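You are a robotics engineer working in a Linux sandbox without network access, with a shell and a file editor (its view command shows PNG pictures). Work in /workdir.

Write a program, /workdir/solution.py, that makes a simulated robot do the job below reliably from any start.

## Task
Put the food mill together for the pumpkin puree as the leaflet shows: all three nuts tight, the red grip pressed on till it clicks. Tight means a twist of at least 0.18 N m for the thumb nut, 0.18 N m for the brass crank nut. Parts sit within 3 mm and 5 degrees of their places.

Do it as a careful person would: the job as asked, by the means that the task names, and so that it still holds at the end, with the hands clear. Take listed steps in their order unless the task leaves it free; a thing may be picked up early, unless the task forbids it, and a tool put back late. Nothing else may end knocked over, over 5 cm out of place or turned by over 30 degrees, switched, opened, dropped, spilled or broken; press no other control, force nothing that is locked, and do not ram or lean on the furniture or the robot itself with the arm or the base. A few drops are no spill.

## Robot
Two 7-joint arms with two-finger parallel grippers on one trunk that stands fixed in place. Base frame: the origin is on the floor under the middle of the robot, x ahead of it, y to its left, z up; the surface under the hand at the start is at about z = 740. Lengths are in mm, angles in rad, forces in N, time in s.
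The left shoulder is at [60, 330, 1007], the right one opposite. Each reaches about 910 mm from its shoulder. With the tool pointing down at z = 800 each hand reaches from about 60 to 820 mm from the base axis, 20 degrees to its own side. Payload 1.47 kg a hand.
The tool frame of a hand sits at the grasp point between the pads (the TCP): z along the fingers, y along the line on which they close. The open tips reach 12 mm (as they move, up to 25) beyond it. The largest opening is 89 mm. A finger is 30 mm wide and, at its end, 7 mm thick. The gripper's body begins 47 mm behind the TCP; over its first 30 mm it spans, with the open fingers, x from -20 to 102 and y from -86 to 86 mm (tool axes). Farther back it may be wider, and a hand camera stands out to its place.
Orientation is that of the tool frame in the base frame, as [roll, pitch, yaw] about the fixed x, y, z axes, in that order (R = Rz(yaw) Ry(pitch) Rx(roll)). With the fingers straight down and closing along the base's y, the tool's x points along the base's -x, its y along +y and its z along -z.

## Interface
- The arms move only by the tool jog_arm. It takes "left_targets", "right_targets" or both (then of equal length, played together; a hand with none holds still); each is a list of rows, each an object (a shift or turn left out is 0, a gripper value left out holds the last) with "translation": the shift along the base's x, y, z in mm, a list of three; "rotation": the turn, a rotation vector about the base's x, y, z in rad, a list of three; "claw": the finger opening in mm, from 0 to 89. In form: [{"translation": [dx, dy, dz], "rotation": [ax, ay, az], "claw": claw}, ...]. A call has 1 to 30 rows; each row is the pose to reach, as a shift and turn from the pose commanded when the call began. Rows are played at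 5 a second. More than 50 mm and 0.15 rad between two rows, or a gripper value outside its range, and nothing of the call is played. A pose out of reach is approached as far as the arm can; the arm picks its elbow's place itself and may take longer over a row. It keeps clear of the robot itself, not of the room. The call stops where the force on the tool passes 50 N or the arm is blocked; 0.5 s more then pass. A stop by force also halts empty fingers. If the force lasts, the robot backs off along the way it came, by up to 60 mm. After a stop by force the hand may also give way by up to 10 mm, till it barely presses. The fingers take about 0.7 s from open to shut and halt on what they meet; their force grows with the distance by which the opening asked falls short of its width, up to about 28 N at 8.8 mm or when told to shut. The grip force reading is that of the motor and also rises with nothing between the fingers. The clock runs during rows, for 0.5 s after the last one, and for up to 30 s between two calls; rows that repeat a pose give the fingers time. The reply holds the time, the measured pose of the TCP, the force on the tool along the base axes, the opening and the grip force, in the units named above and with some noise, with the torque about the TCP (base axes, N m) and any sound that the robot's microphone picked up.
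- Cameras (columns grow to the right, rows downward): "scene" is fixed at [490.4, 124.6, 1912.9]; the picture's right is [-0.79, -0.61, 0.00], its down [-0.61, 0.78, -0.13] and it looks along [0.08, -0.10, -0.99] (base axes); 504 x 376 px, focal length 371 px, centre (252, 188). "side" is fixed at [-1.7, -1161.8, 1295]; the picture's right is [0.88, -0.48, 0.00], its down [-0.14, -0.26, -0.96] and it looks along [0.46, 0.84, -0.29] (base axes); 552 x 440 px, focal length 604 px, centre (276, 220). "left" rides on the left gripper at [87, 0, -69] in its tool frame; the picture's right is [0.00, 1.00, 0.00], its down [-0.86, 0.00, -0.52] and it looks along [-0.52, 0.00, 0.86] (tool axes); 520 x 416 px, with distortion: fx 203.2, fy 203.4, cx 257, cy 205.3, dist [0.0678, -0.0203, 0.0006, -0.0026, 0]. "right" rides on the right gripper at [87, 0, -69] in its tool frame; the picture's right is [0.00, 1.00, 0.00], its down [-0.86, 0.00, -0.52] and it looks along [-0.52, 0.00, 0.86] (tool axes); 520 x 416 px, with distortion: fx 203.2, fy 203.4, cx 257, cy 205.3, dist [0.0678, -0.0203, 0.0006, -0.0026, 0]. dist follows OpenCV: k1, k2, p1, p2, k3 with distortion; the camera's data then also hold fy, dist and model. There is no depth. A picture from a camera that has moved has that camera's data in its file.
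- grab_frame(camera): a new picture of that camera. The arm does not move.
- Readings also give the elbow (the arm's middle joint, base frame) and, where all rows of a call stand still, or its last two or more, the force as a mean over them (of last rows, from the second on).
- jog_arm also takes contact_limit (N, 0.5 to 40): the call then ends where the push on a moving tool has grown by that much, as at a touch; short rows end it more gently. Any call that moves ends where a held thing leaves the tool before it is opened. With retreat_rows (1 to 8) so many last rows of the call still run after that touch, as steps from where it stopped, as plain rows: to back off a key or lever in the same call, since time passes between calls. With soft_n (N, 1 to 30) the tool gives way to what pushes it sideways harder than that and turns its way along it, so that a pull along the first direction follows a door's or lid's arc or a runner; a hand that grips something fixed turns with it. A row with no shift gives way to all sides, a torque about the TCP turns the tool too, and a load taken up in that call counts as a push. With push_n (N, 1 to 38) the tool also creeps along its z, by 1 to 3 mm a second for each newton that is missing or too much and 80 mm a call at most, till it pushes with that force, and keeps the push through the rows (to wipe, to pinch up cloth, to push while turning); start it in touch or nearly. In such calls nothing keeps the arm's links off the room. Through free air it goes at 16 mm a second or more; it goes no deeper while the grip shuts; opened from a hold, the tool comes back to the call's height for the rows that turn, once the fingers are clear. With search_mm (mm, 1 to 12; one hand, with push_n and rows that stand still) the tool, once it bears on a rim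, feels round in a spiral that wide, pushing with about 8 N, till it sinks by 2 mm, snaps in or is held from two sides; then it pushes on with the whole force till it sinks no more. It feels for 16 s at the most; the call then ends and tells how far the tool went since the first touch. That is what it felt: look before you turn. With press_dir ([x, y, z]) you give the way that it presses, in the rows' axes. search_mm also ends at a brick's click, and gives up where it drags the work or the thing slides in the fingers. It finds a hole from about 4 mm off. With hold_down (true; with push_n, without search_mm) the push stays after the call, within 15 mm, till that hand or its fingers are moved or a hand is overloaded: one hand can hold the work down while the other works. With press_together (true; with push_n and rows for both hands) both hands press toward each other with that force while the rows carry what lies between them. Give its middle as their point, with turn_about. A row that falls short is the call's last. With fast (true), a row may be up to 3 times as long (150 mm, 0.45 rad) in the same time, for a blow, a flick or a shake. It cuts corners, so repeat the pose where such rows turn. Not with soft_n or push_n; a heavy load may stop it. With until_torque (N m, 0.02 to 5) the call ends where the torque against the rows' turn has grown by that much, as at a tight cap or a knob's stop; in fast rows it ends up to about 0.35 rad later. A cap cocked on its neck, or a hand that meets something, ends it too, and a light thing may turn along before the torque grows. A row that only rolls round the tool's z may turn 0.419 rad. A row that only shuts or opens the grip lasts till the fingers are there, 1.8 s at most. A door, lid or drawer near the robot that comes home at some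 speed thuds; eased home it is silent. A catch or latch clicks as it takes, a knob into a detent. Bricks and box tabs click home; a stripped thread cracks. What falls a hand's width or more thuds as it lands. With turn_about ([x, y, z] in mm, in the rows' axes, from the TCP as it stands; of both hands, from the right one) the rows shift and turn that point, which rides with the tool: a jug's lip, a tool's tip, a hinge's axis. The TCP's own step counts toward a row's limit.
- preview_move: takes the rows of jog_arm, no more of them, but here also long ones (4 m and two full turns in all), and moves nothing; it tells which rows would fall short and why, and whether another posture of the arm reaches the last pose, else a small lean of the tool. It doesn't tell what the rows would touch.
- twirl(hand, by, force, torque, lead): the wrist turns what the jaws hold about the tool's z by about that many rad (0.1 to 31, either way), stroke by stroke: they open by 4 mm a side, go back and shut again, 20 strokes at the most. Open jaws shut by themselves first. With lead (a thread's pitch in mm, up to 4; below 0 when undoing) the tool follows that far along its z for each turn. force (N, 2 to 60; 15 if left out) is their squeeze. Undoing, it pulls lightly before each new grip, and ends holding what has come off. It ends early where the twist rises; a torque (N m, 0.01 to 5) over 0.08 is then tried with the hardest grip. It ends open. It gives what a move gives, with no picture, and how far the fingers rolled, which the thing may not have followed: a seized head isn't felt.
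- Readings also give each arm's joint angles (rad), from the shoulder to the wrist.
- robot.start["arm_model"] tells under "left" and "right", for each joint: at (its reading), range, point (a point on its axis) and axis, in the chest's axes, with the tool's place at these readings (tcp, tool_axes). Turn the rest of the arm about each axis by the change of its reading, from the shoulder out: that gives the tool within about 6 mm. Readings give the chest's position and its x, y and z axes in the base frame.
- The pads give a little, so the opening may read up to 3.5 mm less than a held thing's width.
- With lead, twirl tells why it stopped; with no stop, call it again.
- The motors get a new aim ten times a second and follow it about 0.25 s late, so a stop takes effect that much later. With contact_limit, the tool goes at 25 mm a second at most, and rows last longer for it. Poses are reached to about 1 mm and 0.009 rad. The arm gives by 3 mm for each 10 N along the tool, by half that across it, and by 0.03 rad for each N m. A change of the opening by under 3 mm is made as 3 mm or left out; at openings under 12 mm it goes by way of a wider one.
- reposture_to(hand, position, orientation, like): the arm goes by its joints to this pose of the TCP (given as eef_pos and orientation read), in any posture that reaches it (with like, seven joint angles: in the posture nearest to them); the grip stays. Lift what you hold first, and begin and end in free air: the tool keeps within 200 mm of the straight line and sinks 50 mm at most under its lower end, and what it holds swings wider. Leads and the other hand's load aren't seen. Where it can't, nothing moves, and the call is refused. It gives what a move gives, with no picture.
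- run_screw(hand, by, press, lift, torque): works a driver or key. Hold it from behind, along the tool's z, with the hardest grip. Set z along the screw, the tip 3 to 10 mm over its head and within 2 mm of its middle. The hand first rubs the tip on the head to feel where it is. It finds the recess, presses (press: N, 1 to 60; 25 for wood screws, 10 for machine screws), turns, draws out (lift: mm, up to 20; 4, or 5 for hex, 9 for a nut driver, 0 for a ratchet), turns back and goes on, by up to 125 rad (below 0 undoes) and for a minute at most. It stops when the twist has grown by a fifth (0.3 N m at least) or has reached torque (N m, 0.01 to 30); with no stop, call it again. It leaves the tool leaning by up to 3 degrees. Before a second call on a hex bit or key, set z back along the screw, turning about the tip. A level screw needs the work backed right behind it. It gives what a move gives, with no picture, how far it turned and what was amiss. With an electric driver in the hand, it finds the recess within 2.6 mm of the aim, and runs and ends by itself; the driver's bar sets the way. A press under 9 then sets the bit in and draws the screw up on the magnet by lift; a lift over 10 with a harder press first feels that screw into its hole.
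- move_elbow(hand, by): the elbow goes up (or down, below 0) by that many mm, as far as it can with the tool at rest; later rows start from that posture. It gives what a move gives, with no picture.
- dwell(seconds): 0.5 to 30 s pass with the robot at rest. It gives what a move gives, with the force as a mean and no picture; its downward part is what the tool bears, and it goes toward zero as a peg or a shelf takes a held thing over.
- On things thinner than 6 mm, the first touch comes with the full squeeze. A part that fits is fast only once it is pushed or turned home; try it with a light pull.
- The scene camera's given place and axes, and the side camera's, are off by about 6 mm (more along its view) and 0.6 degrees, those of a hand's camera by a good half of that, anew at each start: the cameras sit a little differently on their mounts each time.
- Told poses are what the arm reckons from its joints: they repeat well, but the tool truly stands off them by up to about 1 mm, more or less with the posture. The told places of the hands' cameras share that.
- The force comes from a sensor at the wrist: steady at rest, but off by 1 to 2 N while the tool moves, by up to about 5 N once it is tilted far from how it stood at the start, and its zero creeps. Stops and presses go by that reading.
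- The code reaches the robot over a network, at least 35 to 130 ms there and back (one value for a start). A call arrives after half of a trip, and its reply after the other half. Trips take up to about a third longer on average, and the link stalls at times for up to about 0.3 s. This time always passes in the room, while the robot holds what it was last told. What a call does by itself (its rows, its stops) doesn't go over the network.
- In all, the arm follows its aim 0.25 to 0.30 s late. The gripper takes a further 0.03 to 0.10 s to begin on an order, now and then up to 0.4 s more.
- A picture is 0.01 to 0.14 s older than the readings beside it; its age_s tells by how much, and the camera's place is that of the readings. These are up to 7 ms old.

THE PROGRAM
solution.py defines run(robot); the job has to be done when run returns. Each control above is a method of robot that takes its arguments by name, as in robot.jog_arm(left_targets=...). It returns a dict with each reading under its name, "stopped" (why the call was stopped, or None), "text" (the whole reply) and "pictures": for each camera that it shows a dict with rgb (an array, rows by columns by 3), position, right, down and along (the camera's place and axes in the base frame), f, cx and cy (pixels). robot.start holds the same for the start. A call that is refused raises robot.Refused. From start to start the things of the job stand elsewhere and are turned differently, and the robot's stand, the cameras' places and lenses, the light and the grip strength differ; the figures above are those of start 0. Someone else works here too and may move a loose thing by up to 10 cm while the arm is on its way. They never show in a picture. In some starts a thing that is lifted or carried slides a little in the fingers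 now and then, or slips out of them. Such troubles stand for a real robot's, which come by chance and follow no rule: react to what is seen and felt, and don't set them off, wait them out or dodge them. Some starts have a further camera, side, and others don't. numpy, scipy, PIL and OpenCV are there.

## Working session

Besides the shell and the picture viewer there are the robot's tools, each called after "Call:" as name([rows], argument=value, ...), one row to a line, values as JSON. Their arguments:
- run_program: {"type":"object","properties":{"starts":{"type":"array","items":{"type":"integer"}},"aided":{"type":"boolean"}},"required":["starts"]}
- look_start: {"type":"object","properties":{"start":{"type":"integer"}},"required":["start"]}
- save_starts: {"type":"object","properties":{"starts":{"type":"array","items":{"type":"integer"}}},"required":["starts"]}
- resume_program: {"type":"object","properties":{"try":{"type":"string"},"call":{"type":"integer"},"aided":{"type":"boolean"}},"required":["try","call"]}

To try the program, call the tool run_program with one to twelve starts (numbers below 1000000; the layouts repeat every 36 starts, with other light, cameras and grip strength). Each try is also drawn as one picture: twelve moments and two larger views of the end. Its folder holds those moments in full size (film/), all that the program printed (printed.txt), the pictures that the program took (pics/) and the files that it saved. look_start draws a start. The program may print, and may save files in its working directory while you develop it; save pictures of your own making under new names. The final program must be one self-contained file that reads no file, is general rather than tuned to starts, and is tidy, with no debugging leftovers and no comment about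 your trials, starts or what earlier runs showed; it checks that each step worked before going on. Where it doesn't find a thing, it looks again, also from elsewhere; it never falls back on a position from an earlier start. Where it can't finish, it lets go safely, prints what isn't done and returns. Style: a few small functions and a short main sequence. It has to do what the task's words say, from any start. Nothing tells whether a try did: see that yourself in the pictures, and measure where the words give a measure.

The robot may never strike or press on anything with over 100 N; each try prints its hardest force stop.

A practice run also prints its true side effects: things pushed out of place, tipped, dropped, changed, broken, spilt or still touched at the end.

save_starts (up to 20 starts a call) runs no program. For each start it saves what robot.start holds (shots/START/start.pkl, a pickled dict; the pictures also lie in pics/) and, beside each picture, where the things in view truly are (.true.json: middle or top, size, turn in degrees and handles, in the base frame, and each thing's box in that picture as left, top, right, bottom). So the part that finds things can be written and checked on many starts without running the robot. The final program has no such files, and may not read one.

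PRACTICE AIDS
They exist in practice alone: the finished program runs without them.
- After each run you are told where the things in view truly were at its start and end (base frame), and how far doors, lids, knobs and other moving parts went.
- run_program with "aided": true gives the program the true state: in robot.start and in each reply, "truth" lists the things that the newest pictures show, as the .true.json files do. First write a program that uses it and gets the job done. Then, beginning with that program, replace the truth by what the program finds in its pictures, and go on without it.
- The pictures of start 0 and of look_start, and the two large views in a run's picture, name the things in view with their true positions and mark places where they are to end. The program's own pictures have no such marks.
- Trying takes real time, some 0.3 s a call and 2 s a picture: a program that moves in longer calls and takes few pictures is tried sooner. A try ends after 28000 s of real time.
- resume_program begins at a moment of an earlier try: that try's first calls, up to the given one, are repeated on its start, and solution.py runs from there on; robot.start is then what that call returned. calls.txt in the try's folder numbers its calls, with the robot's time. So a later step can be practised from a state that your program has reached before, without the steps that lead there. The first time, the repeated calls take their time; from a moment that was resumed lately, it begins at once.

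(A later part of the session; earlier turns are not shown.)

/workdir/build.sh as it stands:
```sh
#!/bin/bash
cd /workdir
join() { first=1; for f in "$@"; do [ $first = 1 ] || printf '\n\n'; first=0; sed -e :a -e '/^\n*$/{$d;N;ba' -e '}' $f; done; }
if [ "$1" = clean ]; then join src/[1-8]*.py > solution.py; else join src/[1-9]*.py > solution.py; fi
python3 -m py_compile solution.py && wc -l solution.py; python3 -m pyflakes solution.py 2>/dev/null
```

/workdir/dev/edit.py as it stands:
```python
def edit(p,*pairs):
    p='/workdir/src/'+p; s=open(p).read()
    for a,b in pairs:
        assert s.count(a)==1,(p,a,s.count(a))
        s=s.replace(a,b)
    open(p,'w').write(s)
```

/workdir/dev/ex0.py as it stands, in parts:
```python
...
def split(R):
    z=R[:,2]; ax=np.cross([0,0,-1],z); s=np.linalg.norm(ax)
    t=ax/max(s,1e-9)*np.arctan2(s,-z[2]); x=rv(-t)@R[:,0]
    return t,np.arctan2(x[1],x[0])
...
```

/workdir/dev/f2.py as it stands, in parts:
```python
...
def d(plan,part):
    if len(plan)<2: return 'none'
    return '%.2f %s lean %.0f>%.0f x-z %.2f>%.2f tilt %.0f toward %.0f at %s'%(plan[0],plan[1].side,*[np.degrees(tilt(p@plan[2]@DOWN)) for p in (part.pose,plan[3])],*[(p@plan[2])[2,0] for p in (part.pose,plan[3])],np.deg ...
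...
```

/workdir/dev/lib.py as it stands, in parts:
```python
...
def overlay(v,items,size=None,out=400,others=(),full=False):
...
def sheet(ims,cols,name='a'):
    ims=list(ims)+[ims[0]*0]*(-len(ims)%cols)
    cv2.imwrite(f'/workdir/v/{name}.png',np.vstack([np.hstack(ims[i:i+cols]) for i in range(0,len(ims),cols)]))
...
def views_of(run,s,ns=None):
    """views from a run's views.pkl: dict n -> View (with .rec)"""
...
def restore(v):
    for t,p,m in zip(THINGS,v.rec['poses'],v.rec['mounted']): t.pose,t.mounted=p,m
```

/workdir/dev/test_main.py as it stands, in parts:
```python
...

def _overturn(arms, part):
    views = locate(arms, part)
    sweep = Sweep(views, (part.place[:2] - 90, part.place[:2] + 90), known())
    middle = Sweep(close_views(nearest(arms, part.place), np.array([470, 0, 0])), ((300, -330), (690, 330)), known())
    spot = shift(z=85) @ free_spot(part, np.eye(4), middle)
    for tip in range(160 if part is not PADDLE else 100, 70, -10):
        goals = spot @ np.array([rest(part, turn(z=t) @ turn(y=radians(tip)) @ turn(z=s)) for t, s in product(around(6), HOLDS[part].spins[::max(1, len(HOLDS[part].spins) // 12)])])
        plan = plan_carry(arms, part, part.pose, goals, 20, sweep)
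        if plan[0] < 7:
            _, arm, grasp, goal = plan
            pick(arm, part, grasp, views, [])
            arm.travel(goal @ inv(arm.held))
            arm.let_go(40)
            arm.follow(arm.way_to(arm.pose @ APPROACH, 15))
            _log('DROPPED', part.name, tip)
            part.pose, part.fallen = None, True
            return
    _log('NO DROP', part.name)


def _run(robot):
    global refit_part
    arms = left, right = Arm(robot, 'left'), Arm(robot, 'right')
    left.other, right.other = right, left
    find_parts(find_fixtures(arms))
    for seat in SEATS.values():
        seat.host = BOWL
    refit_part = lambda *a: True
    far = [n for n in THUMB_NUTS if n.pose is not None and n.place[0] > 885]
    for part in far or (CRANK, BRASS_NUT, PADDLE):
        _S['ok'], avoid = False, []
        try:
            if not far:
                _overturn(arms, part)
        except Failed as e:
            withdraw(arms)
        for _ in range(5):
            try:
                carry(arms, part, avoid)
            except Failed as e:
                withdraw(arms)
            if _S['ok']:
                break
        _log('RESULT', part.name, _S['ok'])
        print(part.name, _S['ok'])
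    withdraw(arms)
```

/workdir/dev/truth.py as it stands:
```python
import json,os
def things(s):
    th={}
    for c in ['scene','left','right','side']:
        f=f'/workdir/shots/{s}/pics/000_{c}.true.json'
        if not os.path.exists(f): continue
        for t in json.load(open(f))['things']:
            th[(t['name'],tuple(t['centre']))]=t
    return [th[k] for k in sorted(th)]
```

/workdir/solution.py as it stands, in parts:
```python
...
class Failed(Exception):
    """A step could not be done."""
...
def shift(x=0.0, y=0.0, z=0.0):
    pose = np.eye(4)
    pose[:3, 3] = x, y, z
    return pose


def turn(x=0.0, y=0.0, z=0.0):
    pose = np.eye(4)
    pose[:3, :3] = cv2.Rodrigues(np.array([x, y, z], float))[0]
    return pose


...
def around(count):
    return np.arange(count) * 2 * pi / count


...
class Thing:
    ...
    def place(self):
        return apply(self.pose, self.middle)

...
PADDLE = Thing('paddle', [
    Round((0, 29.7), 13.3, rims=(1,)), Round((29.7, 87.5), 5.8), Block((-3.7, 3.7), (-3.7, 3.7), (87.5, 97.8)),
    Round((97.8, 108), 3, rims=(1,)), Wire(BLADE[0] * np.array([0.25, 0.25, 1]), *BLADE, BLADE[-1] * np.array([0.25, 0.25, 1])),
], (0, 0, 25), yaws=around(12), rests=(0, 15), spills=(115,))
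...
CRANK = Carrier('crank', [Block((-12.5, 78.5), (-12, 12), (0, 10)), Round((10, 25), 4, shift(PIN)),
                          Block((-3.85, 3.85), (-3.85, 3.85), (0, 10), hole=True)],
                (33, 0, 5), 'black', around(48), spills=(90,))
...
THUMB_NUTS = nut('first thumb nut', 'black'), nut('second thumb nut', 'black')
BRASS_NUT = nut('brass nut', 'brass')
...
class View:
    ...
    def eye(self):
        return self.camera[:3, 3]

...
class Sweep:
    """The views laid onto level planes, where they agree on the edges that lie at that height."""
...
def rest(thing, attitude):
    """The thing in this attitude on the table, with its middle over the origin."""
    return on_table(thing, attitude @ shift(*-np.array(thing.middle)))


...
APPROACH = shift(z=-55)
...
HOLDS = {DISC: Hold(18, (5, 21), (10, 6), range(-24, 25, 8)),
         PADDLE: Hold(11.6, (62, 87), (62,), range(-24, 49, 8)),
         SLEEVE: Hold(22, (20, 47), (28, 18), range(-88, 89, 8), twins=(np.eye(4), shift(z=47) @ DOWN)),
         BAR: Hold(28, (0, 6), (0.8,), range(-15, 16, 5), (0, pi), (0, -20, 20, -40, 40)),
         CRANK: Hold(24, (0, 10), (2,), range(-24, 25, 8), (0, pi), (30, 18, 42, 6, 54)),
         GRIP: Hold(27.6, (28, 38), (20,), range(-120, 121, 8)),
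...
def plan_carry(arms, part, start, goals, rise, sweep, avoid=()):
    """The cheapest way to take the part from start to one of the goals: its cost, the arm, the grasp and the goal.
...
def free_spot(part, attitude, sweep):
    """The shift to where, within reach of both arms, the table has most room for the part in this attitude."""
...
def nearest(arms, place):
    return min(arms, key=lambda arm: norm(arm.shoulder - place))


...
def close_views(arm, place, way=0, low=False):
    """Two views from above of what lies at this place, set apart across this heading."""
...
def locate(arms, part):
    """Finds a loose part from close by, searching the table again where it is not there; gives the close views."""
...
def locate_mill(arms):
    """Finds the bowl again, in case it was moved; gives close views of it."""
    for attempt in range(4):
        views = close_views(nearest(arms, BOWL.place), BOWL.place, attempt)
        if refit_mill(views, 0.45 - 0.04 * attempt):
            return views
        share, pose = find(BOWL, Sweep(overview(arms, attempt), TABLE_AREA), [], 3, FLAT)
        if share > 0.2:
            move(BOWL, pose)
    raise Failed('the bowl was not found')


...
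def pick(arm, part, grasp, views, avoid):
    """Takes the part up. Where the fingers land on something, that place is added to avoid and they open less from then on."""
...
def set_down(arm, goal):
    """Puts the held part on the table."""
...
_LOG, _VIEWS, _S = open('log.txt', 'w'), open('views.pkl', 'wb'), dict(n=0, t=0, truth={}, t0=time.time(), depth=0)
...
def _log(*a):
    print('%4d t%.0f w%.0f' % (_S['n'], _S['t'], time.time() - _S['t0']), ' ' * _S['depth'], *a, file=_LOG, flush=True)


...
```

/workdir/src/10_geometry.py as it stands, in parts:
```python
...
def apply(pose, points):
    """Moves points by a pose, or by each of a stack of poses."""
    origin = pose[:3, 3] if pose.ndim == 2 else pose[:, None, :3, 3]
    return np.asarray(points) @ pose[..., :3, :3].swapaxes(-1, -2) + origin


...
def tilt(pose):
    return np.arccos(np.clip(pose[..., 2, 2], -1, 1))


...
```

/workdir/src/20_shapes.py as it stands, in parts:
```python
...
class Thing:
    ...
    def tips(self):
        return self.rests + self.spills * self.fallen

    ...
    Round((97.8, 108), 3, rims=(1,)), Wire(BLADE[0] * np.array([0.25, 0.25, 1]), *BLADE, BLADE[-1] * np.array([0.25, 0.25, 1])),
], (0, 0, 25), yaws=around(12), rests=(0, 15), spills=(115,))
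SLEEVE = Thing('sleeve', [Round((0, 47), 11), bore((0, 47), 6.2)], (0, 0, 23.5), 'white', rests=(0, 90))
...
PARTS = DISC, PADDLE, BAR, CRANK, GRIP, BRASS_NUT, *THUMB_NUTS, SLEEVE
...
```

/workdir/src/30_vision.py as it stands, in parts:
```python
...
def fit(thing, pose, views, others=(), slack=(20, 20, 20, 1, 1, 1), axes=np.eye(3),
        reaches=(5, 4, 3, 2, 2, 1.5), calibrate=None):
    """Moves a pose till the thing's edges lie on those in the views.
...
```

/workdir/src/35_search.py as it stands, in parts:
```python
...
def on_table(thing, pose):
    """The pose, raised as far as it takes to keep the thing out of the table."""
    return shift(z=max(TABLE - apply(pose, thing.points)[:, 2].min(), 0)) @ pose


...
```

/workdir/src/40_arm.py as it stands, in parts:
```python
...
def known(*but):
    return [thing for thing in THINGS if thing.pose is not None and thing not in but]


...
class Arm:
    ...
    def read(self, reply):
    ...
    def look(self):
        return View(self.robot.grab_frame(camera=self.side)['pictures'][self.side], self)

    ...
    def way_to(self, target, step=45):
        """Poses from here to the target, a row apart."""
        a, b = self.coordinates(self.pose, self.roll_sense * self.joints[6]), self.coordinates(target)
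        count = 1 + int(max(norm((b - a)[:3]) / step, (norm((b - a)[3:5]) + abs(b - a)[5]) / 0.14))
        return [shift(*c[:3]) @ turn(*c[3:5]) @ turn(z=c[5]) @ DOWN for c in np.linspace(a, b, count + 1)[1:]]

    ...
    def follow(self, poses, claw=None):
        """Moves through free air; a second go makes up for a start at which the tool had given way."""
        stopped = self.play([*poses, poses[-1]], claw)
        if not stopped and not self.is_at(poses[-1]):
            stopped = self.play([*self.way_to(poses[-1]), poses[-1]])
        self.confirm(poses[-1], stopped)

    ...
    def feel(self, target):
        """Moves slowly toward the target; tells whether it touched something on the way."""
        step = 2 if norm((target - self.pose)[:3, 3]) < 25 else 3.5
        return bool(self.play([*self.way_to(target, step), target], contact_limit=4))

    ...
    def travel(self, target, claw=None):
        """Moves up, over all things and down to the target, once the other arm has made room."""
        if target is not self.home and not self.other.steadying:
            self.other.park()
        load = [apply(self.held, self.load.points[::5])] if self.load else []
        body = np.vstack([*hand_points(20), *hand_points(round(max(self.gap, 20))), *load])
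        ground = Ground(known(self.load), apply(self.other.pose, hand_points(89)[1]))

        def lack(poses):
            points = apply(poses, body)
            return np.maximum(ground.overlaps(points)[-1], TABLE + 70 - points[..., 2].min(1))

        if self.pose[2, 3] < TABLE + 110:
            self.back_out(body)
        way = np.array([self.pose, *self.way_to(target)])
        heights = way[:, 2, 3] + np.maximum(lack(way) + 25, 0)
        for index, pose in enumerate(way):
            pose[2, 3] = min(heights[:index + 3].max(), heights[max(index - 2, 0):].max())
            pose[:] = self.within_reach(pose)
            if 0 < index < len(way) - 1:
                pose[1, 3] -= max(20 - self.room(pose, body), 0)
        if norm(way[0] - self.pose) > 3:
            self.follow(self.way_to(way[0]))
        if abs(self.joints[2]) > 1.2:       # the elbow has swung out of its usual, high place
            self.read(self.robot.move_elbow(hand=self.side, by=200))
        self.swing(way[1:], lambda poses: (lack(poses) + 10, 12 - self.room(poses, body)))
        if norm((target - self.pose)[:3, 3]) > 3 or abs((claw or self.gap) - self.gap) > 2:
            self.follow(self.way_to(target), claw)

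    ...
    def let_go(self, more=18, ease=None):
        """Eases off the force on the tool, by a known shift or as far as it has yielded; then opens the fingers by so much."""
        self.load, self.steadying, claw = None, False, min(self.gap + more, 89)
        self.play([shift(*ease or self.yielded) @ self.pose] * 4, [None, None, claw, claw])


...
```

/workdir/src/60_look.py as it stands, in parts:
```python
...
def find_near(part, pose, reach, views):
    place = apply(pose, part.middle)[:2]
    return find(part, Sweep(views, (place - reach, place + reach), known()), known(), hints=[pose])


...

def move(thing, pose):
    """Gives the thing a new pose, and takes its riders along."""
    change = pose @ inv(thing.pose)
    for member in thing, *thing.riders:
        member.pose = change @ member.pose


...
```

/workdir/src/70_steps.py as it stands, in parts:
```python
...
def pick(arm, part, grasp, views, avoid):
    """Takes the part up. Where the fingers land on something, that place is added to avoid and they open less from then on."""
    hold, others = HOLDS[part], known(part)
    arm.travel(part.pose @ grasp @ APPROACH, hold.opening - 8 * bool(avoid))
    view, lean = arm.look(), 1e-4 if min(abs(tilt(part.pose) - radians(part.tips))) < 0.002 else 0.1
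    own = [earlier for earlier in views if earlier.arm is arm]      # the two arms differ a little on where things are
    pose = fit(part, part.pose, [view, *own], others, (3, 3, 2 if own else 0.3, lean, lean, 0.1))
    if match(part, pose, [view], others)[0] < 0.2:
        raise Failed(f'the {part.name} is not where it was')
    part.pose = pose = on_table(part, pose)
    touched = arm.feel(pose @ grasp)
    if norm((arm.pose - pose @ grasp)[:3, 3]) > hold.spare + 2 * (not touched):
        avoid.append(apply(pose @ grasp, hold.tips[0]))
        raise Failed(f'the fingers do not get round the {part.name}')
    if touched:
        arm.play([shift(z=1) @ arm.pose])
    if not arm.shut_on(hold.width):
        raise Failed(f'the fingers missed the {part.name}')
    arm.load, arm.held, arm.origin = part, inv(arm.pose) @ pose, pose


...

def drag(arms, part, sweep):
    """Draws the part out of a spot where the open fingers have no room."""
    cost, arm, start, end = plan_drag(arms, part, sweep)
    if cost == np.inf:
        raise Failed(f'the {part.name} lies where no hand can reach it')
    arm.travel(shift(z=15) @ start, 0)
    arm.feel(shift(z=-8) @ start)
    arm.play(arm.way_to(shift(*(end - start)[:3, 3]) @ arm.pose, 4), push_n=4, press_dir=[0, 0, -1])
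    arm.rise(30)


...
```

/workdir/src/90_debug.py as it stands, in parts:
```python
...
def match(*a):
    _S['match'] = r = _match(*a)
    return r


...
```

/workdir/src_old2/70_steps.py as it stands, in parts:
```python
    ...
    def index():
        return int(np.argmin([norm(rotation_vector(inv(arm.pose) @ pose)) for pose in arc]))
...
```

```bash
cd /workdir; cut -c1-260 runs/033_start49/log.txt
```

```text
   1 t157 w170  . l 2  [ 410.2  384.6 1001.3] [-179.3  -35.     0.1] F [0.2, -0.1, 0.2] T [-0.03, 0.04, 0.01] g 59.8 q [ 1.3  0.9 -2.3  2.5 -1.9 -1.3  1.7] Ey 127.9 
   2 t159 w171  . l mov {'by': 200} [ 410.2  384.5 1001.2] [-179.4  -35.1    0.2] F [0.2, -0.2, 0.2] T [-0.03, 0.04, 0.01] g 59.8 q [ 2.3  0.5 -2.8  2.4 -2.5 -0.7  2.2] Ey 254.0 ['left hand out of reach, approached as far as the arm can: row 1']
   3 t160 w173  . l 2  [ 389.3  373.8 1021.3] [-179.1  -28.3    0. ] F [0.0, -0.1, 0.1] T [-0.02, 0.01, 0.0] g 59.8 q [ 2.1  0.5 -2.7  2.3 -2.6 -0.9  2.3] Ey 231.2 
   4 t161 w175  . l 2  [ 370.6  363.3 1039.9] [-179.9  -21.     0.4] F [0.4, -0.2, 0.1] T [0.0, 0.05, 0.0] g 59.8 q [ 2.   0.5 -2.5  2.2 -2.6 -1.1  2.4] Ey 221.1 
   5 t162 w176  . l 2  [ 349.9  351.6 1060.7] [-179.6  -13.9   -0.1] F [0.0, -0.1, 0.3] T [-0.01, 0.01, 0.0] g 59.8 q [ 2.   0.5 -2.5  2.1 -2.7 -1.3  2.5] Ey 215.9 
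   6 t164 w177  . l 2  [ 330.3  340.5 1059.6] [-179.7   -7.3    0. ] F [0.1, -0.1, 0.2] T [-0.01, 0.03, 0.0] g 59.8 q [ 1.9  0.5 -2.4  2.1 -2.7 -1.3  2.6] Ey 216.1 
   7 t165 w179  . l 2  [ 310.4  330.2 1059.9] [179.7   0.1   0.2] F [0.1, -0.2, 0.2] T [0.03, 0.01, -0.01] g 59.8 q [ 1.9  0.5 -2.3  2.1 -2.8 -1.4  2.6] Ey 216.9 
   8 t166 w180  . l mov {'by': 200} [ 310.4  330.1 1060.1] [179.6   0.    0.2] F [0.2, -0.3, 0.3] T [0.03, 0.02, -0.01] g 59.8 q [ 2.4  0.3 -2.6  2.1 -3.  -1.4  2.9] Ey 273.1 ['left hand out of reach, approached as far as the arm can: row 1']
   9 t171 w185  . l rep  [600.5 299.3 981.1] [179.9 -17.2  -0.1] F [0.2, -0.2, 0.3] T [0.01, 0.03, 0.0] g 59.8 q [ 0.4  0.  -0.3  2.1 -0.   0.7  0.1] Ey 324.0 
  10 t172 w187  . l 2  [600.  300.4 949.9] [179.9 -17.2  -0.1] F [0.3, -0.2, 0.3] T [0.0, 0.04, 0.0] g 59.8 q [ 0.4  0.1 -0.3  2.1  0.   0.7  0.1] Ey 319.9 
  10 t172 w187  END
```

```bash
cd /workdir; export OMP_NUM_THREADS=1; python3 - <<'E'
exec(open('dev/edit.py').read())
edit('40_arm.py',('''        if abs(self.joints[2]) > 1.2:       # the elbow has swung out of its usual, high place
            self.read(self.robot.move_elbow(hand=self.side, by=200))
''',''))
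s=open('dev/test_main.py').read()
a=s.index('def _overturn'); b=s.index('def _run')
s=s[:a]+'''def _move(arms, part, attitudes, lift=0):
    views = locate(arms, part)
    sweep = Sweep(views, (part.place[:2] - 90, part.place[:2] + 90), known())
    if 'middle' not in _S:
        _S['middle'] = Sweep(close_views(nearest(arms, part.place), np.array([470, 0, 0])), ((300, -330), (690, 330)), known())
    goals = shift(z=lift) @ free_spot(part, np.eye(4), _S['middle']) @ np.array([rest(part, a) for a in attitudes])
    plan = plan_carry(arms, part, part.pose, goals, 20, sweep)
    if plan[0] > 5.5:
        raise Failed('no test plan')
    _, arm, grasp, goal = plan
    pick(arm, part, grasp, views, [])
    if lift:
        arm.travel(goal @ inv(arm.held))
        arm.let_go()
        arm.follow(arm.way_to(arm.pose @ APPROACH, 15))
    else:
        set_down(arm, goal)


def _overturn(arms, part):
    tipped = lambda tip, spins: [turn(z=t) @ turn(y=radians(tip)) @ turn(z=s) for t, s in product(around(12), spins)]
    if part is CRANK:
        _move(arms, part, [turn(z=pi), turn(z=0)])
        HOLDS[part].pitches = range(-64, 65, 4)
        try:
            _move(arms, part, tipped(106, (0, pi)), 20)
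        finally:
            HOLDS[part].pitches = range(-24, 25, 8)
    elif part is PADDLE:
        _move(arms, part, tipped(70, around(12)), 3)
    else:
        _move(arms, part, [turn(y=pi / 2) @ turn(z=s) for s in around(24)] + [turn(y=-pi / 2) @ turn(z=s) for s in around(24)])
        _move(arms, part, tipped(164, around(24)), 2)
    _log('DROPPED', part.name)
    part.fallen = True


'''+s[b:]
s=s.replace("    far = [n for n in THUMB_NUTS if n.pose is not None and n.place[0] > 885]\n","    far = []\n    which = {628: [CRANK], 727: [THUMB_NUTS[1], CRANK], 677: [PADDLE], 627: [BRASS_NUT]}\n    c = _S['truth']['food mill bowl'][0]['centre'][0]\n")
s=s.replace("far or (CRANK, BRASS_NUT, PADDLE)","which.get(c, [BRASS_NUT, PADDLE])").replace("range(5):","range(4):")
open('dev/test_main.py','w').write(s)
E
./build.sh; cat dev/test_main.py >> solution.py; python3 -c "import solution"
```

```text
1983 solution.py
```

Call:
run_program(starts=[62,47,50,58], aided=true)

```text
start 62: the program ran to its end; ended at 894 s after 398 calls; force stops 0; side effects: none; picture: runs/034_start62/film.png
truly, at the start (base frame, mm): food mill bowl middle [677.0, 15.0, 806.0], turned -90.0 degrees; sieve disc middle [511.0, 151.0, 750.0], turned -94.0 degrees; mill paddle middle [541.0, -249.0, 802.0], turned -116.0 degrees; bearing sleeve middle [754.0, -181.0, 771.0], turned -68.0 degrees; cross bar middle [665.0, 375.0, 758.0], turned 0.0 degrees; mill crank middle [683.0, 437.0, 752.0], turned 27.0 degrees; thumb nut middle [535.0, -50.0, 747.0], turned 177.0 degrees; thumb nut middle [896.0, -331.0, 747.0], turned 28.0 degrees; brass crank nut middle [698.0, -224.0, 755.0], turned 142.0 degrees; crank grip middle [672.0, 212.0, 753.0], turned -167.0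 degrees
truly, at the end (base frame, mm): food mill bowl middle [677.0, 15.0, 806.0], turned -90.0 degrees; sieve disc middle [511.0, 151.0, 750.0], turned -94.0 degrees; mill paddle middle [433.0, -36.0, 764.0], turned -40.0 degrees; bearing sleeve middle [754.0, -181.0, 771.0], turned -68.0 degrees; cross bar middle [665.0, 375.0, 758.0], turned 0.0 degrees; mill crank middle [683.0, 437.0, 752.0], turned 27.0 degrees; thumb nut middle [535.0, -50.0, 747.0], turned 177.0 degrees; thumb nut middle [896.0, -331.0, 747.0], turned 28.0 degrees; brass crank nut middle [698.0, -224.0, 755.0], turned 142.0 degrees; crank grip middle [672.0, 212.0, 753.0], turned -167.0 degrees
paddle False

start 47: the program ran to its end; ended at 256 s after 139 calls; force stops 0; side effects: none; picture: runs/034_start47/film.png
truly, at the start (base frame, mm): food mill bowl middle [628.0, -38.0, 806.0], turned -89.0 degrees; sieve disc middle [545.0, 155.0, 750.0], turned -90.0 degrees; mill paddle middle [584.0, -306.0, 802.0], turned -53.0 degrees; bearing sleeve middle [394.0, -130.0, 763.0], turned 88.0 degrees; cross bar middle [680.0, 336.0, 758.0], turned -24.0 degrees; mill crank middle [734.0, 211.0, 752.0], turned -160.0 degrees; thumb nut middle [469.0, -174.0, 747.0], turned 41.0 degrees; thumb nut middle [801.0, -340.0, 747.0], turned -70.0 degrees; brass crank nut middle [698.0, -313.0, 755.0], turned 95.0 degrees; crank grip middle [421.0, 215.0, 753.0], turned 8.0 degrees; mill parts board middle [617.0, -284.0, 750.0], turned -88.0 degrees; clear panel cover middle [605.0, -445.0, 768.0], turned 0.0 degrees
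truly, at the end (base frame, mm): food mill bowl middle [628.0, -38.0, 806.0], turned -89.0 degrees; sieve disc middle [545.0, 155.0, 750.0], turned -90.0 degrees; mill paddle middle [584.0, -306.0, 802.0], turned -53.0 degrees; bearing sleeve middle [394.0, -130.0, 763.0], turned 88.0 degrees; cross bar middle [679.0, 336.0, 758.0], turned -24.0 degrees; mill crank middle [718.0, 187.0, 752.0], turned -175.0 degrees; thumb nut middle [469.0, -174.0, 747.0], turned 41.0 degrees; thumb nut middle [801.0, -340.0, 747.0], turned -70.0 degrees; brass crank nut middle [698.0, -313.0, 755.0], turned 95.0 degrees; crank grip middle [421.0, 215.0, 753.0], turned 8.0 degrees; clear panel cover middle [605.0, -445.0, 768.0], turned 0.0 degrees; mill parts board middle [617.0, -284.0, 750.0], turned -88.0 degrees
crank True

start 50: the program ran to its end; ended at 237 s after 138 calls; force stops 0; side effects: none; picture: runs/034_start50/film.png
truly, at the start (base frame, mm): food mill bowl middle [727.0, 116.0, 806.0], turned -90.0 degrees; sieve disc middle [642.0, 321.0, 750.0], turned -92.0 degrees; mill paddle middle [557.0, -166.0, 794.0], turned 73.0 degrees; bearing sleeve middle [903.0, -148.0, 763.0], turned 72.0 degrees; cross bar middle [715.0, 475.0, 758.0], turned 0.0 degrees; mill crank middle [667.0, 540.0, 752.0], turned 13.0 degrees; thumb nut middle [760.0, -162.0, 755.0], turned 89.0 degrees; thumb nut middle [547.0, 86.0, 747.0], turned 130.0 degrees; brass crank nut middle [631.0, -63.0, 755.0], turned -113.0 degrees; crank grip middle [748.0, 344.0, 753.0], turned 74.0 degrees
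truly, at the end (base frame, mm): food mill bowl middle [727.0, 116.0, 806.0], turned -90.0 degrees; sieve disc middle [642.0, 321.0, 750.0], turned -92.0 degrees; mill paddle middle [557.0, -166.0, 794.0], turned 73.0 degrees; bearing sleeve middle [903.0, -148.0, 763.0], turned 72.0 degrees; cross bar middle [715.0, 475.0, 758.0], turned 0.0 degrees; mill crank middle [465.0, -1.0, 752.0], turned 0.0 degrees; thumb nut middle [760.0, -162.0, 755.0], turned 89.0 degrees; thumb nut middle [547.0, 86.0, 747.0], turned 130.0 degrees; brass crank nut middle [631.0, -62.0, 755.0], turned -112.0 degrees; crank grip middle [748.0, 344.0, 753.0], turned 74.0 degrees
second thumb nut True
crank True

start 58: the program ran to its end; ended at 312 s after 167 calls; force stops 0; side effects: none; picture: runs/034_start58/film.png
truly, at the start (base frame, mm): food mill bowl middle [649.0, 60.0, 806.0], turned -88.0 degrees; sieve disc middle [468.0, 240.0, 750.0], turned -110.0 degrees; mill paddle middle [461.0, -186.0, 802.0], turned 117.0 degrees; bearing sleeve middle [728.0, -255.0, 763.0], turned -178.0 degrees; cross bar middle [681.0, 452.0, 758.0], turned -19.0 degrees; mill crank middle [621.0, 419.0, 767.0], turned -19.0 degrees; thumb nut middle [682.0, -174.0, 755.0], turned -170.0 degrees; thumb nut middle [562.0, -219.0, 755.0], turned -5.0 degrees; brass crank nut middle [880.0, -256.0, 747.0], turned -127.0 degrees; crank grip middle [635.0, 298.0, 753.0], turned -119.0 degrees; mill parts board middle [570.0, -179.0, 750.0], turned -90.0 degrees; clear panel cover middle [605.0, -345.0, 768.0], turned 0.0 degrees
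truly, at the end (base frame, mm): food mill bowl middle [649.0, 60.0, 806.0], turned -88.0 degrees; sieve disc middle [468.0, 240.0, 750.0], turned -110.0 degrees; mill paddle middle [433.0, -62.0, 794.0], turned 173.0 degrees; bearing sleeve middle [728.0, -255.0, 763.0], turned -178.0 degrees; cross bar middle [681.0, 452.0, 758.0], turned -19.0 degrees; mill crank middle [621.0, 419.0, 767.0], turned -19.0 degrees; thumb nut middle [682.0, -174.0, 755.0], turned -170.0 degrees; thumb nut middle [562.0, -219.0, 755.0], turned -5.0 degrees; brass crank nut middle [879.0, -256.0, 747.0], turned -126.0 degrees; crank grip middle [635.0, 298.0, 753.0], turned -119.0 degrees; clear panel cover middle [605.0, -345.0, 768.0], turned 0.0 degrees; mill parts board middle [570.0, -179.0, 750.0], turned -90.0 degrees
brass nut True
paddle True
```

```bash
cd /workdir; for s in 62 47 50 58; do echo "=== $s"; grep -E "DROP|WOULD|RESULT|FAILED|= settle|plan_carry [0-9]|next_carry|plan_drag|= pick|REFUSED" runs/034_start$s/log.txt | cut -c1-140 | uniq -w 20| head -40; done
```

```text
=== 62
  48 t95 w166   = settle paddle [ 543.4 -248.7  799.4] y-115.3 t0.0 ERR [ 2.4  0.3 -2.6] (y-116 t0)
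  52 t101 w176  = plan_carry 1.66 right lean 24>46 yaw 5>30 goal [485.3  11.7 767.6]
  57 t112 w190  = pick m0.41 gap 12.0 paddle [ 543.3 -249.2  800.1] y-115.3 t0.0 ERR [ 2.3 -0.2 -1.9] (y-116 t0)
  59 t116 w198  REFUSED reposture_to it found no way there; nothing moved
  63 t123 w208  DROPPED paddle
  95 t197 w338    = settle paddle [ 645.6 -521.6  795. ] y169.3 t113.0 ERR [ 212.6 -485.6   31. ] (y-40 t97)
  99 t209 w355    = plan_carry 4.70 right lean 57>71 yaw 13>88 goal [ 458.4 -116.5  759.2]
  99 t209 w356    = plan_carry 0.67 right lean 10>10 yaw 4>49 goal [ 433.6 -121.1  800.6]
  99 t209 w357    = plan_carry 4.62 left lean 58>59 yaw -92>61 goal [ 478.2 -105.   759.2]
  99 t209 w358    = plan_carry 7.43 right lean 58>59 yaw -2>91 goal [476.5 -98.4 759.2]
  99 t209 w359    = plan_carry 0.72 right lean 10>10 yaw 4>-41 goal [448.9 -73.6 800.6]
  99 t209 w359   = next_carry False 0.68 tilt 113
 102 t219 w369    FAILED in pick the paddle is not where it was
 102 t219 w369   FAILED in carry the paddle is not where it was
 194 t422 w716    = settle paddle [249.  440.7 782.7] y-31.5 t102.2 ERR [-184.   476.7   18.7] (y-40 t97)
 198 t432 w728   = next_carry False
 198 t432 w728    = plan_drag 0.08 left lean 8 yaw -15
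 261 t571 w961    = settle paddle [ 641.1 -511.8  781.7] y166.4 t114.9 ERR [ 208.1 -475.8   17.7] (y-40 t97)
 265 t584 w977    = plan_carry 0.85 right lean 17>17 yaw 0>0 goal [ 442.3 -105.2  800.9]
 265 t584 w978    = plan_carry 0.75 right lean 1>1 yaw 0>90 goal [ 465.2 -142.7  800.9]
 265 t584 w979    = plan_carry 2.84 right lean 39>39 yaw 23>-112 goal [495.9 -88.8 800.9]
 265 t584 w980    = plan_carry 0.76 right lean 1>1 yaw 0>-45 goal [448.8 -89.1 800.9]
 265 t584 w980   = next_carry False
 265 t584 w980    = plan_drag -1.17 right lean 8 yaw 0
 384 t861 w1435    = settle paddle [ 658.4 -526.1  775.7] y-174.2 t114.8 ERR [ 225.4 -490.1   11.7] (y-40 t97)
 388 t874 w1451    = plan_carry 4.26 right lean 44>71 yaw 9>88 goal [ 458.4 -116.5  759.2]
 388 t874 w1452    = plan_carry 1.04 right lean 18>18 yaw -4>-4 goal [ 442.3 -104.9  799.8]
 388 t874 w1453    = plan_carry 4.05 left lean 44>71 yaw 54>-122 goal [476.5 -98.4 759.2]
 388 t874 w1454    = plan_carry 0.83 right lean 8>8 yaw 4>139 goal [ 496.  -136.1  799.8]
 388 t874 w1455    = plan_carry 2.62 right lean 36>36 yaw 22>-113 goal [496.1 -89.  799.8]
 388 t874 w1456    = plan_carry 3.93 right lean 44>71 yaw -81>88 goal [ 458.4 -116.5  759.2]
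 388 t874 w1456   = next_carry False 0.83 tilt 115
 391 t884 w1469    FAILED in pick the paddle is not where it was
 391 t884 w1469   FAILED in carry the paddle is not where it was
 395 t891 w1476  RESULT paddle False
=== 47
  47 t95 w172   = settle crank [734.7 211.8 752.5] y-159.6 t0.0 ERR [0.7 0.8 0.5] (y-160 t0)
  51 t100 w180  = plan_carry 2.21 left lean 0>0 yaw 20>180 goal [432.   0. 740.]
  56 t110 w192  = pick m0.64 gap 24.0 crank [734.5 211.7 752.5] y-159.7 t0.0 ERR [0.5 0.7 0.5] (y-160 t0)
  58 t113 w198   FAILED in set_down the crank slipped out of the fingers
 123 t227 w378    = settle crank [718.6 187.4 752.5] y-174.9 t0.0 ERR [0.6 0.4 0.5] (y-175 t0)
 123 t227 w378   = next_carry True 1.82 tilt 0
 128 t239 w394   = pick m0.61 gap 24.0 crank [718.5 187.2 752.5] y-175.1 t0.0 ERR [0.5 0.2 0.5] (y-175 t0)
 128 t239 w394   WOULD INSERT crank [718.5 187.2 752.5] y-175.1 t0.0 ERR [0.5 0.2 0.5] (y-175 t0)
 135 t249 w410  RESULT crank True
=== 50
  48 t94 w175   = settle second thumb nut [ 758.4 -163.   754. ] y-6.2 t0.0 ERR [-1.6 -1.  -1. ] (y89 t0)
  52 t100 w185  = plan_carry 3.84 right lean 64>26 yaw 39>180 goal [474.    0.  752.6]
  56 t109 w196   FAILED in pick the fingers do not get round the second thumb nut
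  65 t121 w217    = settle second thumb nut [ 758.7 -162.7  752.8] y-7.4 t0.0 ERR [-1.3 -0.7 -2.2] (y89 t0)
  65 t121 w218    = plan_carry 1.85 right lean 40>40 yaw 23>45 goal [715.5 194.6 866.8]
  65 t121 w218   = next_carry True 1.85 tilt 0
  70 t133 w233   = pick m0.57 gap 23.9 second thumb nut [ 758.7 -163.2  753.3] y-7.8 t0.0 ERR [-1.3 -1.2 -1.7] (y89 t0)
  70 t133 w233   WOULD INSERT second thumb nut [ 758.7 -163.2  753.3] y-7.8 t0.0 ERR [-1.3 -1.2 -1.7] (y89 t0)
  77 t143 w252  RESULT second thumb nut True
  84 t152 w264   = settle crank [667.1 539.8 752.5] y12.6 t0.0 ERR [ 0.1 -0.2  0.5] (y13 t0)
  84 t152 w264  = plan_carry 2.04 left lean 0>0 yaw 13>0 goal [432.   0. 740.]
  89 t161 w277  = pick m0.60 gap 23.9 crank [667.  539.6 752.5] y12.6 t0.0 ERR [ 0.  -0.4  0.5] (y13 t0)
 104 t183 w311   = settle crank [464.   -1.  752.5] y0.0 t0.0 ERR [-1.  -1.   0.5] (y0 t0)
 120 t206 w347    = settle crank [463.9  -1.1 752.5] y0.1 t0.0 ERR [-1.1 -1.1  0.5] (y0 t0)
 120 t206 w347   = next_carry True 2.04 tilt 0
 127 t220 w365   = pick m0.73 gap 23.9 crank [465.9  -1.1 752.5] y0.0 t0.0 ERR [ 0.9 -1.1  0.5] (y0 t0)
 127 t220 w365   WOULD INSERT crank [465.9  -1.1 752.5] y0.0 t0.0 ERR [ 0.9 -1.1  0.5] (y0 t0)
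 134 t230 w380  RESULT crank True
=== 58
  49 t99 w177   = settle brass nut [ 880.6 -257.   747.5] y-4.5 t0.0 ERR [ 0.6 -1.   0.5] (y-127 t0)
  62 t116 w201    = settle brass nut [ 880.7 -256.8  747.5] y-9.5 t0.0 ERR [ 0.7 -0.8  0.5] (y-127 t0)
  62 t116 w202    = plan_carry 1.52 right lean 32>32 yaw 5>32 goal [638.8  33.7 879. ]
  62 t116 w202   = next_carry True 1.52 tilt 0
  67 t126 w214   = pick m0.68 gap 25.9 brass nut [ 880.  -256.8  747.5] y-9.5 t0.0 ERR [ 0.  -0.8  0.5] (y-127 t0)
  67 t126 w214   WOULD INSERT brass nut [ 880.  -256.8  747.5] y-9.5 t0.0 ERR [ 0.  -0.8  0.5] (y-127 t0)
  74 t136 w229  RESULT brass nut True
  80 t143 w244   = settle paddle [ 460.6 -187.   800. ] y116.9 t0.0 ERR [-0.4 -1.  -2. ] (y117 t0)
  80 t143 w245  = plan_carry 1.60 right lean 24>46 yaw 27>30 goal [485.3  11.7 790.3]
  85 t157 w262  = pick m0.46 gap 12.2 paddle [ 460.5 -186.9  800.7] y116.9 t0.0 ERR [-0.5 -0.9 -1.3] (y117 t0)
  86 t158 w266  REFUSED reposture_to it found no way there; nothing moved
  90 t167 w278  DROPPED paddle
  97 t175 w298    = settle paddle [400.6 -30.  756.7] y125.9 t120.9 ERR [4.6 0.  2.7] (y118 t118)
 104 t192 w318    = plan_carry 2.93 right lean 45>44 yaw 30>-177 goal [451.8  75.  759.2]
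 104 t192 w319    = plan_carry 0.87 right lean 14>14 yaw 28>28 goal [498.4  10.9 798.1]
 104 t192 w320    = plan_carry 2.75 right lean 45>44 yaw 30>-177 goal [451.8  75.  759.2]
 104 t192 w321    = plan_carry 4.49 right lean 50>58 yaw 112>170 goal [453.5  81.6 759.2]
 104 t192 w322    = plan_carry 5.08 left lean 42>76 yaw 45>99 goal [471.6  63.5 759.2]
 104 t192 w323    = plan_carry 2.72 left lean 45>44 yaw -60>93 goal [465.   88.2 759.2]
 104 t192 w323   = next_carry False 0.94 tilt 121
 111 t210 w346   = pick m0.56 gap 12.2 paddle [400.3 -29.1 756.8] y122.9 t121.2 ERR [4.3 0.9 2.8] (y118 t118)
 124 t228 w380    = settle paddle [463.5  62.  756.7] y79.8 t121.0 ERR [ 4.5 -3.   2.7] (y72 t118)
 128 t237 w393    = plan_carry 2.70 left lean 45>44 yaw -15>93 goal [435.  -31.8 759.2]
 128 t237 w394    = plan_carry 0.87 left lean 13>13 yaw -16>-16 goal [470.8 -50.3 798.2]
 128 t237 w395    = plan_carry 3.02 right lean 37>52 yaw 30>-28 goal [446.5 -51.6 759.2]
 128 t237 w396    = plan_carry 2.68 right lean 45>44 yaw 75>-27 goal [446.5 -51.6 759.2]
 128 t237 w397    = plan_carry 1.01 right lean 14>14 yaw 172>-8 goal [399.2 -39.7 798.2]
 128 t237 w398    = plan_carry 0.93 left lean 13>13 yaw -16>-106 goal [414.7 -50.8 798.2]
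 128 t237 w398   = next_carry False 2.70 tilt 32
 133 t253 w417   = pick m0.41 gap 12.2 paddle [463.4  62.9 756.1] y77.3 t120.4 ERR [ 4.4 -2.1  2.1] (y72 t118)
 148 t276 w465    = settle paddle [433.6 -63.5 794. ] y174.7 t0.0 ERR [ 0.6 -1.5  0. ] (y174 t0)
 148 t276 w466    = plan_carry 0.48 left lean 0>0 yaw -110>-13 goal [638.8  33.7 776.3]
 148 t276 w466   = next_carry True 0.48 tilt 0
 155 t296 w488   = pick m0.60 gap 12.2 paddle [433.5 -64.8 794. ] y174.1 t0.0 ERR [ 0.5 -2.8  0. ] (y174 t0)
 155 t296 w488   WOULD INSERT paddle [433.5 -64.8 794. ] y174.1 t0.0 ERR [ 0.5 -2.8  0. ] (y174 t0)
 162 t306 w504  RESULT paddle True
```

```bash
cd /workdir; export OMP_NUM_THREADS=1; python3 - <<'E'
exec(open('dev/edit.py').read())
edit('20_shapes.py',("spills=(115,))","spills=(97, 120))"))
edit('60_look.py',('''def move(thing, pose):''','''def refit_loose(arm, part, views, least):
    """Takes a last look, from right before the part, to update its pose and make sure of it."""
    view, others = arm.look(), known(part)
    own = [earlier for earlier in views if earlier.arm is arm]      # the two arms differ a little on where things are
    lean = 1e-4 if min(abs(tilt(part.pose) - radians(part.tips))) < 0.002 else 0.1
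    pose = fit(part, part.pose, [view, *own], others, (3, 3, 2 if own else 0.3, lean, lean, 0.1))
    if match(part, pose, [view], others)[0] < least:
        raise Failed(f'the {part.name} is not where it was')
    part.pose = on_table(part, pose)


def move(thing, pose):'''))
s=open('src/70_steps.py').read()
a=s.index("    hold, others = HOLDS[part], known(part)\n"); b=s.index("    if touched:\n")
s=s[:a]+'''    hold = HOLDS[part]
    arm.travel(part.pose @ grasp @ APPROACH, hold.opening - 8 * bool(avoid))
    refit_loose(arm, part, views, 0.2)
    touched = arm.feel(part.pose @ grasp)
    if norm((arm.pose - part.pose @ grasp)[:3, 3]) > hold.spare + 2 * (not touched):
        avoid.append(apply(part.pose @ grasp, hold.tips[0]))
        raise Failed(f'the fingers do not get round the {part.name}')
'''+s[b:]
open('src/70_steps.py','w').write(s)
edit('70_steps.py',
("inv(arm.pose) @ pose, pose","inv(arm.pose) @ part.pose, part.pose"),
("def drag(arms, part, sweep):","def drag(arms, part, sweep, views):"),
("    arm.travel(shift(z=15) @ start, 0)\n","    arm.travel(shift(z=30) @ start, 0)\n    refit_loose(arm, part, views, 0.35)\n"),
("drag(arms, part, sweep)\n    else","drag(arms, part, sweep, views)\n    else"))
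E
cat > dev/f6.py <<'E'
exec(open('/workdir/dev/f2.py').read().split("CRANK.pose=None")[0])
tipped = lambda tip, spins: [turn(z=t) @ turn(y=radians(tip)) @ turn(z=s) for t, s in product(around(12), spins)]
for t in PARTS: t.pose=None
HOLDS[CRANK].pitches=range(-64,65,4)
for h in 0,pi:
  for lift in 10,30,50:
    CRANK.pose=shift(465,0)@rest(CRANK,turn(z=h))
    print(h,lift,d(plan_carry(arms,CRANK,CRANK.pose,shift(465,0,lift)@np.array([rest(CRANK,a) for a in tipped(106,(0,pi))]),20,sweep),CRANK))
E
python3 dev/f6.py; python3 - <<'E'
exec(open('/workdir/dev/lib.py').read())
V=views_of('034',62,range(60,75)); ns=sorted(V)[:2]; restore(V[ns[-1]]); p0=PADDLE.pose; PADDLE.pose=None; PADDLE.fallen=True
t=time.time(); s,p=find_near(PADDLE,p0,125,[V[n] for n in ns]); print(ns,s,apply(p,(0,16,54)),np.degrees(tilt(p)),time.time()-t)
sheet([overlay(V[n],[(PADDLE,p)]) for n in ns],2)
E
```

```text
0 10 none
0 30 none
0 50 4.78 left lean 56>50 x-z 0.83>-0.77 tilt 106 toward 180 at [461.   0.]
3.141592653589793 10 none
3.141592653589793 30 none
3.141592653589793 50 4.92 right lean 56>50 x-z 0.83>-0.77 tilt 106 toward 180 at [479.   0.]Traceback (most recent call last):
  File "<stdin>", line 3, in <module>
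  File "<string>", line 1267, in find_near
  File "<string>", line 53, in apply
AttributeError: 'NoneType' object has no attribute 'ndim'
```

View /workdir/v/a.png

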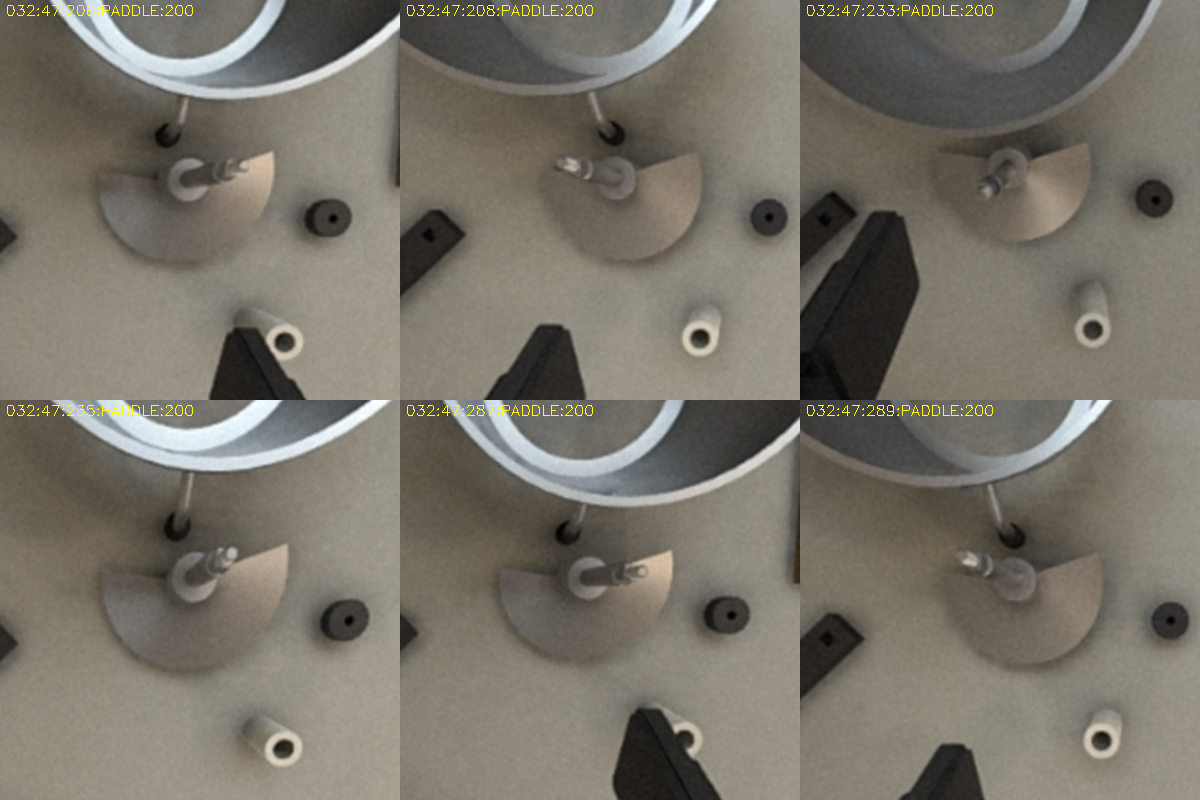

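```bash
cd /workdir; export OMP_NUM_THREADS=1; grep "= find .* paddle" runs/034_start62/log.txt | cut -c1-120; grep -B1 "= settle" runs/032_start50/log.txt | grep "= find" | cut -c1-120; python3 - <<'E'
exec(open('/workdir/dev/lib.py').read())
V=views_of('034',62,range(60,75)); ns=sorted(V)[:2]; restore(V[ns[-1]]); p0=shift(480,10,760); PADDLE.pose=None; PADDLE.fallen=True
t=time.time(); s,p=find_near(PADDLE,p0,125,[V[n] for n in ns]); print(ns,s,apply(p,(0,16,54)),np.degrees(tilt(p)),time.time()-t)
sheet([overlay(V[n],[(PADDLE,p)]) for n in ns],2)
E
```

```text
  41 t59 w102  = find 0.57 paddle [ 542.7 -249.   800.5] y-114.8 t0.4 ERR [ 1.7 -0.  -1.5] (y-116 t0)
  48 t95 w166   = find 0.65 paddle [ 543.4 -248.8  799.7] y-115.3 t0.3 ERR [ 2.4  0.2 -2.3] (y-116 t0)
  70 t133 w229    = find 0.15 paddle [432.9 -44.7 770.8] y-151.6 t114.0 ERR [-0.1 -8.7  6.8] (y-40 t97)
  90 t164 w285    = find 0.25 paddle [ 646.3 -513.5  795. ] y146.5 t114.6 ERR [ 213.3 -477.5   31. ] (y-40 t97)
  95 t197 w338    = find 0.34 paddle [ 645.6 -521.6  795. ] y169.3 t113.0 ERR [ 212.6 -485.6   31. ] (y-40 t97)
 111 t231 w393    = find 0.27 paddle [ 607.9 -563.8  776.2] y-90.3 t113.1 ERR [ 174.9 -527.8   12.2] (y-40 t97)
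 133 t262 w456    = find 0.26 paddle [ 646.6 -500.9  798.8] y144.6 t114.8 ERR [ 213.6 -464.9   34.8] (y-40 t97)
 138 t298 w509    = find 0.30 paddle [ 647.2 -520.   798.5] y161.8 t115.2 ERR [ 214.2 -484.    34.5] (y-40 t97)
 160 t331 w567    = find 0.27 paddle [ 650.5 -486.   801.8] y138.6 t115.9 ERR [ 217.5 -450.    37.8] (y-40 t97)
 165 t360 w613    = find 0.28 paddle [ 641.3 -528.3  775.9] y-178.4 t114.9 ERR [ 208.3 -492.3   11.9] (y-40 t97)
 187 t391 w667    = find 0.27 paddle [293.4 356.9 776. ] y101.9 t117.2 ERR [-139.6  392.9   12. ] (y-40 t97)
 194 t422 w716    = find 0.33 paddle [249.  440.7 782.7] y-31.5 t102.2 ERR [-184.   476.7   18.7] (y-40 t97)
 209 t452 w760    = find 0.24 paddle [254.  418.7 766.1] y-47.6 t108.6 ERR [-179.   454.7    2.1] (y-40 t97)
 229 t477 w808    = find 0.27 paddle [ 646.  -503.8  799.7] y129.5 t114.7 ERR [ 213.  -467.8   35.7] (y-40 t97)
 234 t510 w858    = find 0.30 paddle [ 639.7 -512.   773.7] y176.7 t113.0 ERR [ 206.7 -476.     9.7] (y-40 t97)
 256 t538 w912    = find 0.23 paddle [ 648.8 -514.1  799.1] y150.2 t116.7 ERR [ 215.8 -478.1   35.1] (y-40 t97)
 261 t571 w961    = find 0.30 paddle [ 641.1 -511.8  777.3] y166.4 t114.9 ERR [ 208.1 -475.8   13.3] (y-40 t97)
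 276 t606 w1016    = find 0.28 paddle [ 629.7 -501.6  759.2] y-95.4 t108.4 ERR [ 196.7 -465.6   -4.8] (y-40 t97)
 298 t638 w1066    = find 0.24 paddle [695.9 337.2 786.2] y94.0 t114.9 ERR [262.9 373.2  22.2] (y-40 t97)
 305 t670 w1108    = find 0.28 paddle [641.7 349.6 777.9] y-1.8 t113.4 ERR [208.7 385.6  13.9] (y-40 t97)
 325 t698 w1158    = find 0.21 paddle [ 648.3 -501.3  789.3] y-177.8 t116.2 ERR [ 215.3 -465.3   25.3] (y-40 t97)
 330 t730 w1211    = find 0.27 paddle [ 642.1 -511.   779.1] y162.0 t115.3 ERR [ 209.1 -475.    15.1] (y-40 t97)
 352 t761 w1266    = find 0.27 paddle [294.7 352.1 777.5] y109.3 t118.0 ERR [-138.3  388.1   13.5] (y-40 t97)
 359 t796 w1322    = find 0.22 paddle [218.2 446.3 803.4] y162.4 t4.2 ERR [-214.8  482.3   39.4] (y-40 t97)
 379 t825 w1375    = find 0.27 paddle [ 675.6 -495.1  787.2] y-178.7 t111.2 ERR [ 242.6 -459.1   23.2] (y-40 t97)
 384 t861 w1435    = find 0.27 paddle [ 658.4 -526.1  771.5] y-174.2 t114.8 ERR [ 225.4 -490.1    7.5] (y-40 t97)
  46 t96 w182   = find 0.59 crank [667.2 539.3 750.2] y12.7 t1.2 ERR [ 0.2 -0.7 -1.8] (y13 t0)
 409 t878 w1326    = find 0.38 crank [499.4  49.3 751.5] y74.5 t76.5 ERR [-3.6 -4.7 -0.5] (y-108 t90)
 428 t910 w1374    = find 0.40 crank [457.   78.8 744.7] y-109.6 t115.7 ERR [-3.  -0.2 -7.3] (y-109 t90)
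 501 t1064 w1626    = find 0.56 crank [429.7 110.3 749.8] y70.3 t89.8 ERR [-0.3 -0.7 -2.2] (y-110 t90)
 524 t1095 w1672   = find 0.60 brass nut [629.8 -64.8 754.2] y-1.2 t5.8 ERR [-1.2 -1.8 -0.8] (y-113 t0)
 575 t1184 w1801    = find 0.59 brass nut [628.6 -65.  753.2] y-6.7 t4.7 ERR [-1.4 -2.  -1.8] (y-113 t0)
 596 t1220 w1855   = find 0.47 paddle [ 552.6 -167.   791.6] y68.8 t17.1 ERR [-2.4 -1.  -2.4] (y69 t17)
 638 t1306 w1987    = find 0.51 paddle [ 432.7 -101.8  750.6] y-178.2 t121.5 ERR [-0.3  2.2 -3.4] (y175 t118)
 653 t1344 w2044    = find 0.47 paddle [ 434.  -102.3  750.9] y-173.6 t120.8 ERR [ 1.   1.7 -3.1] (y175 t118)
 668 t1380 w2099    = find 0.51 paddle [ 432.7 -101.9  750.2] y-177.7 t121.5 ERR [-0.3  3.1 -3.8] (y175 t118)
 683 t1419 w2155    = find 0.49 paddle [ 432.8 -102.   751.4] y-177.6 t121.4 ERR [-0.2  3.  -2.6] (y175 t118)
 698 t1457 w2212    = find 0.47 paddle [ 433.5 -102.4  751.3] y-174.8 t120.9 ERR [ 0.5  2.6 -2.7] (y175 t118)
[68, 70] 0.40589530862528 [431.69 -34.94 762.71] 95.1840605239921 11.219157934188843
```

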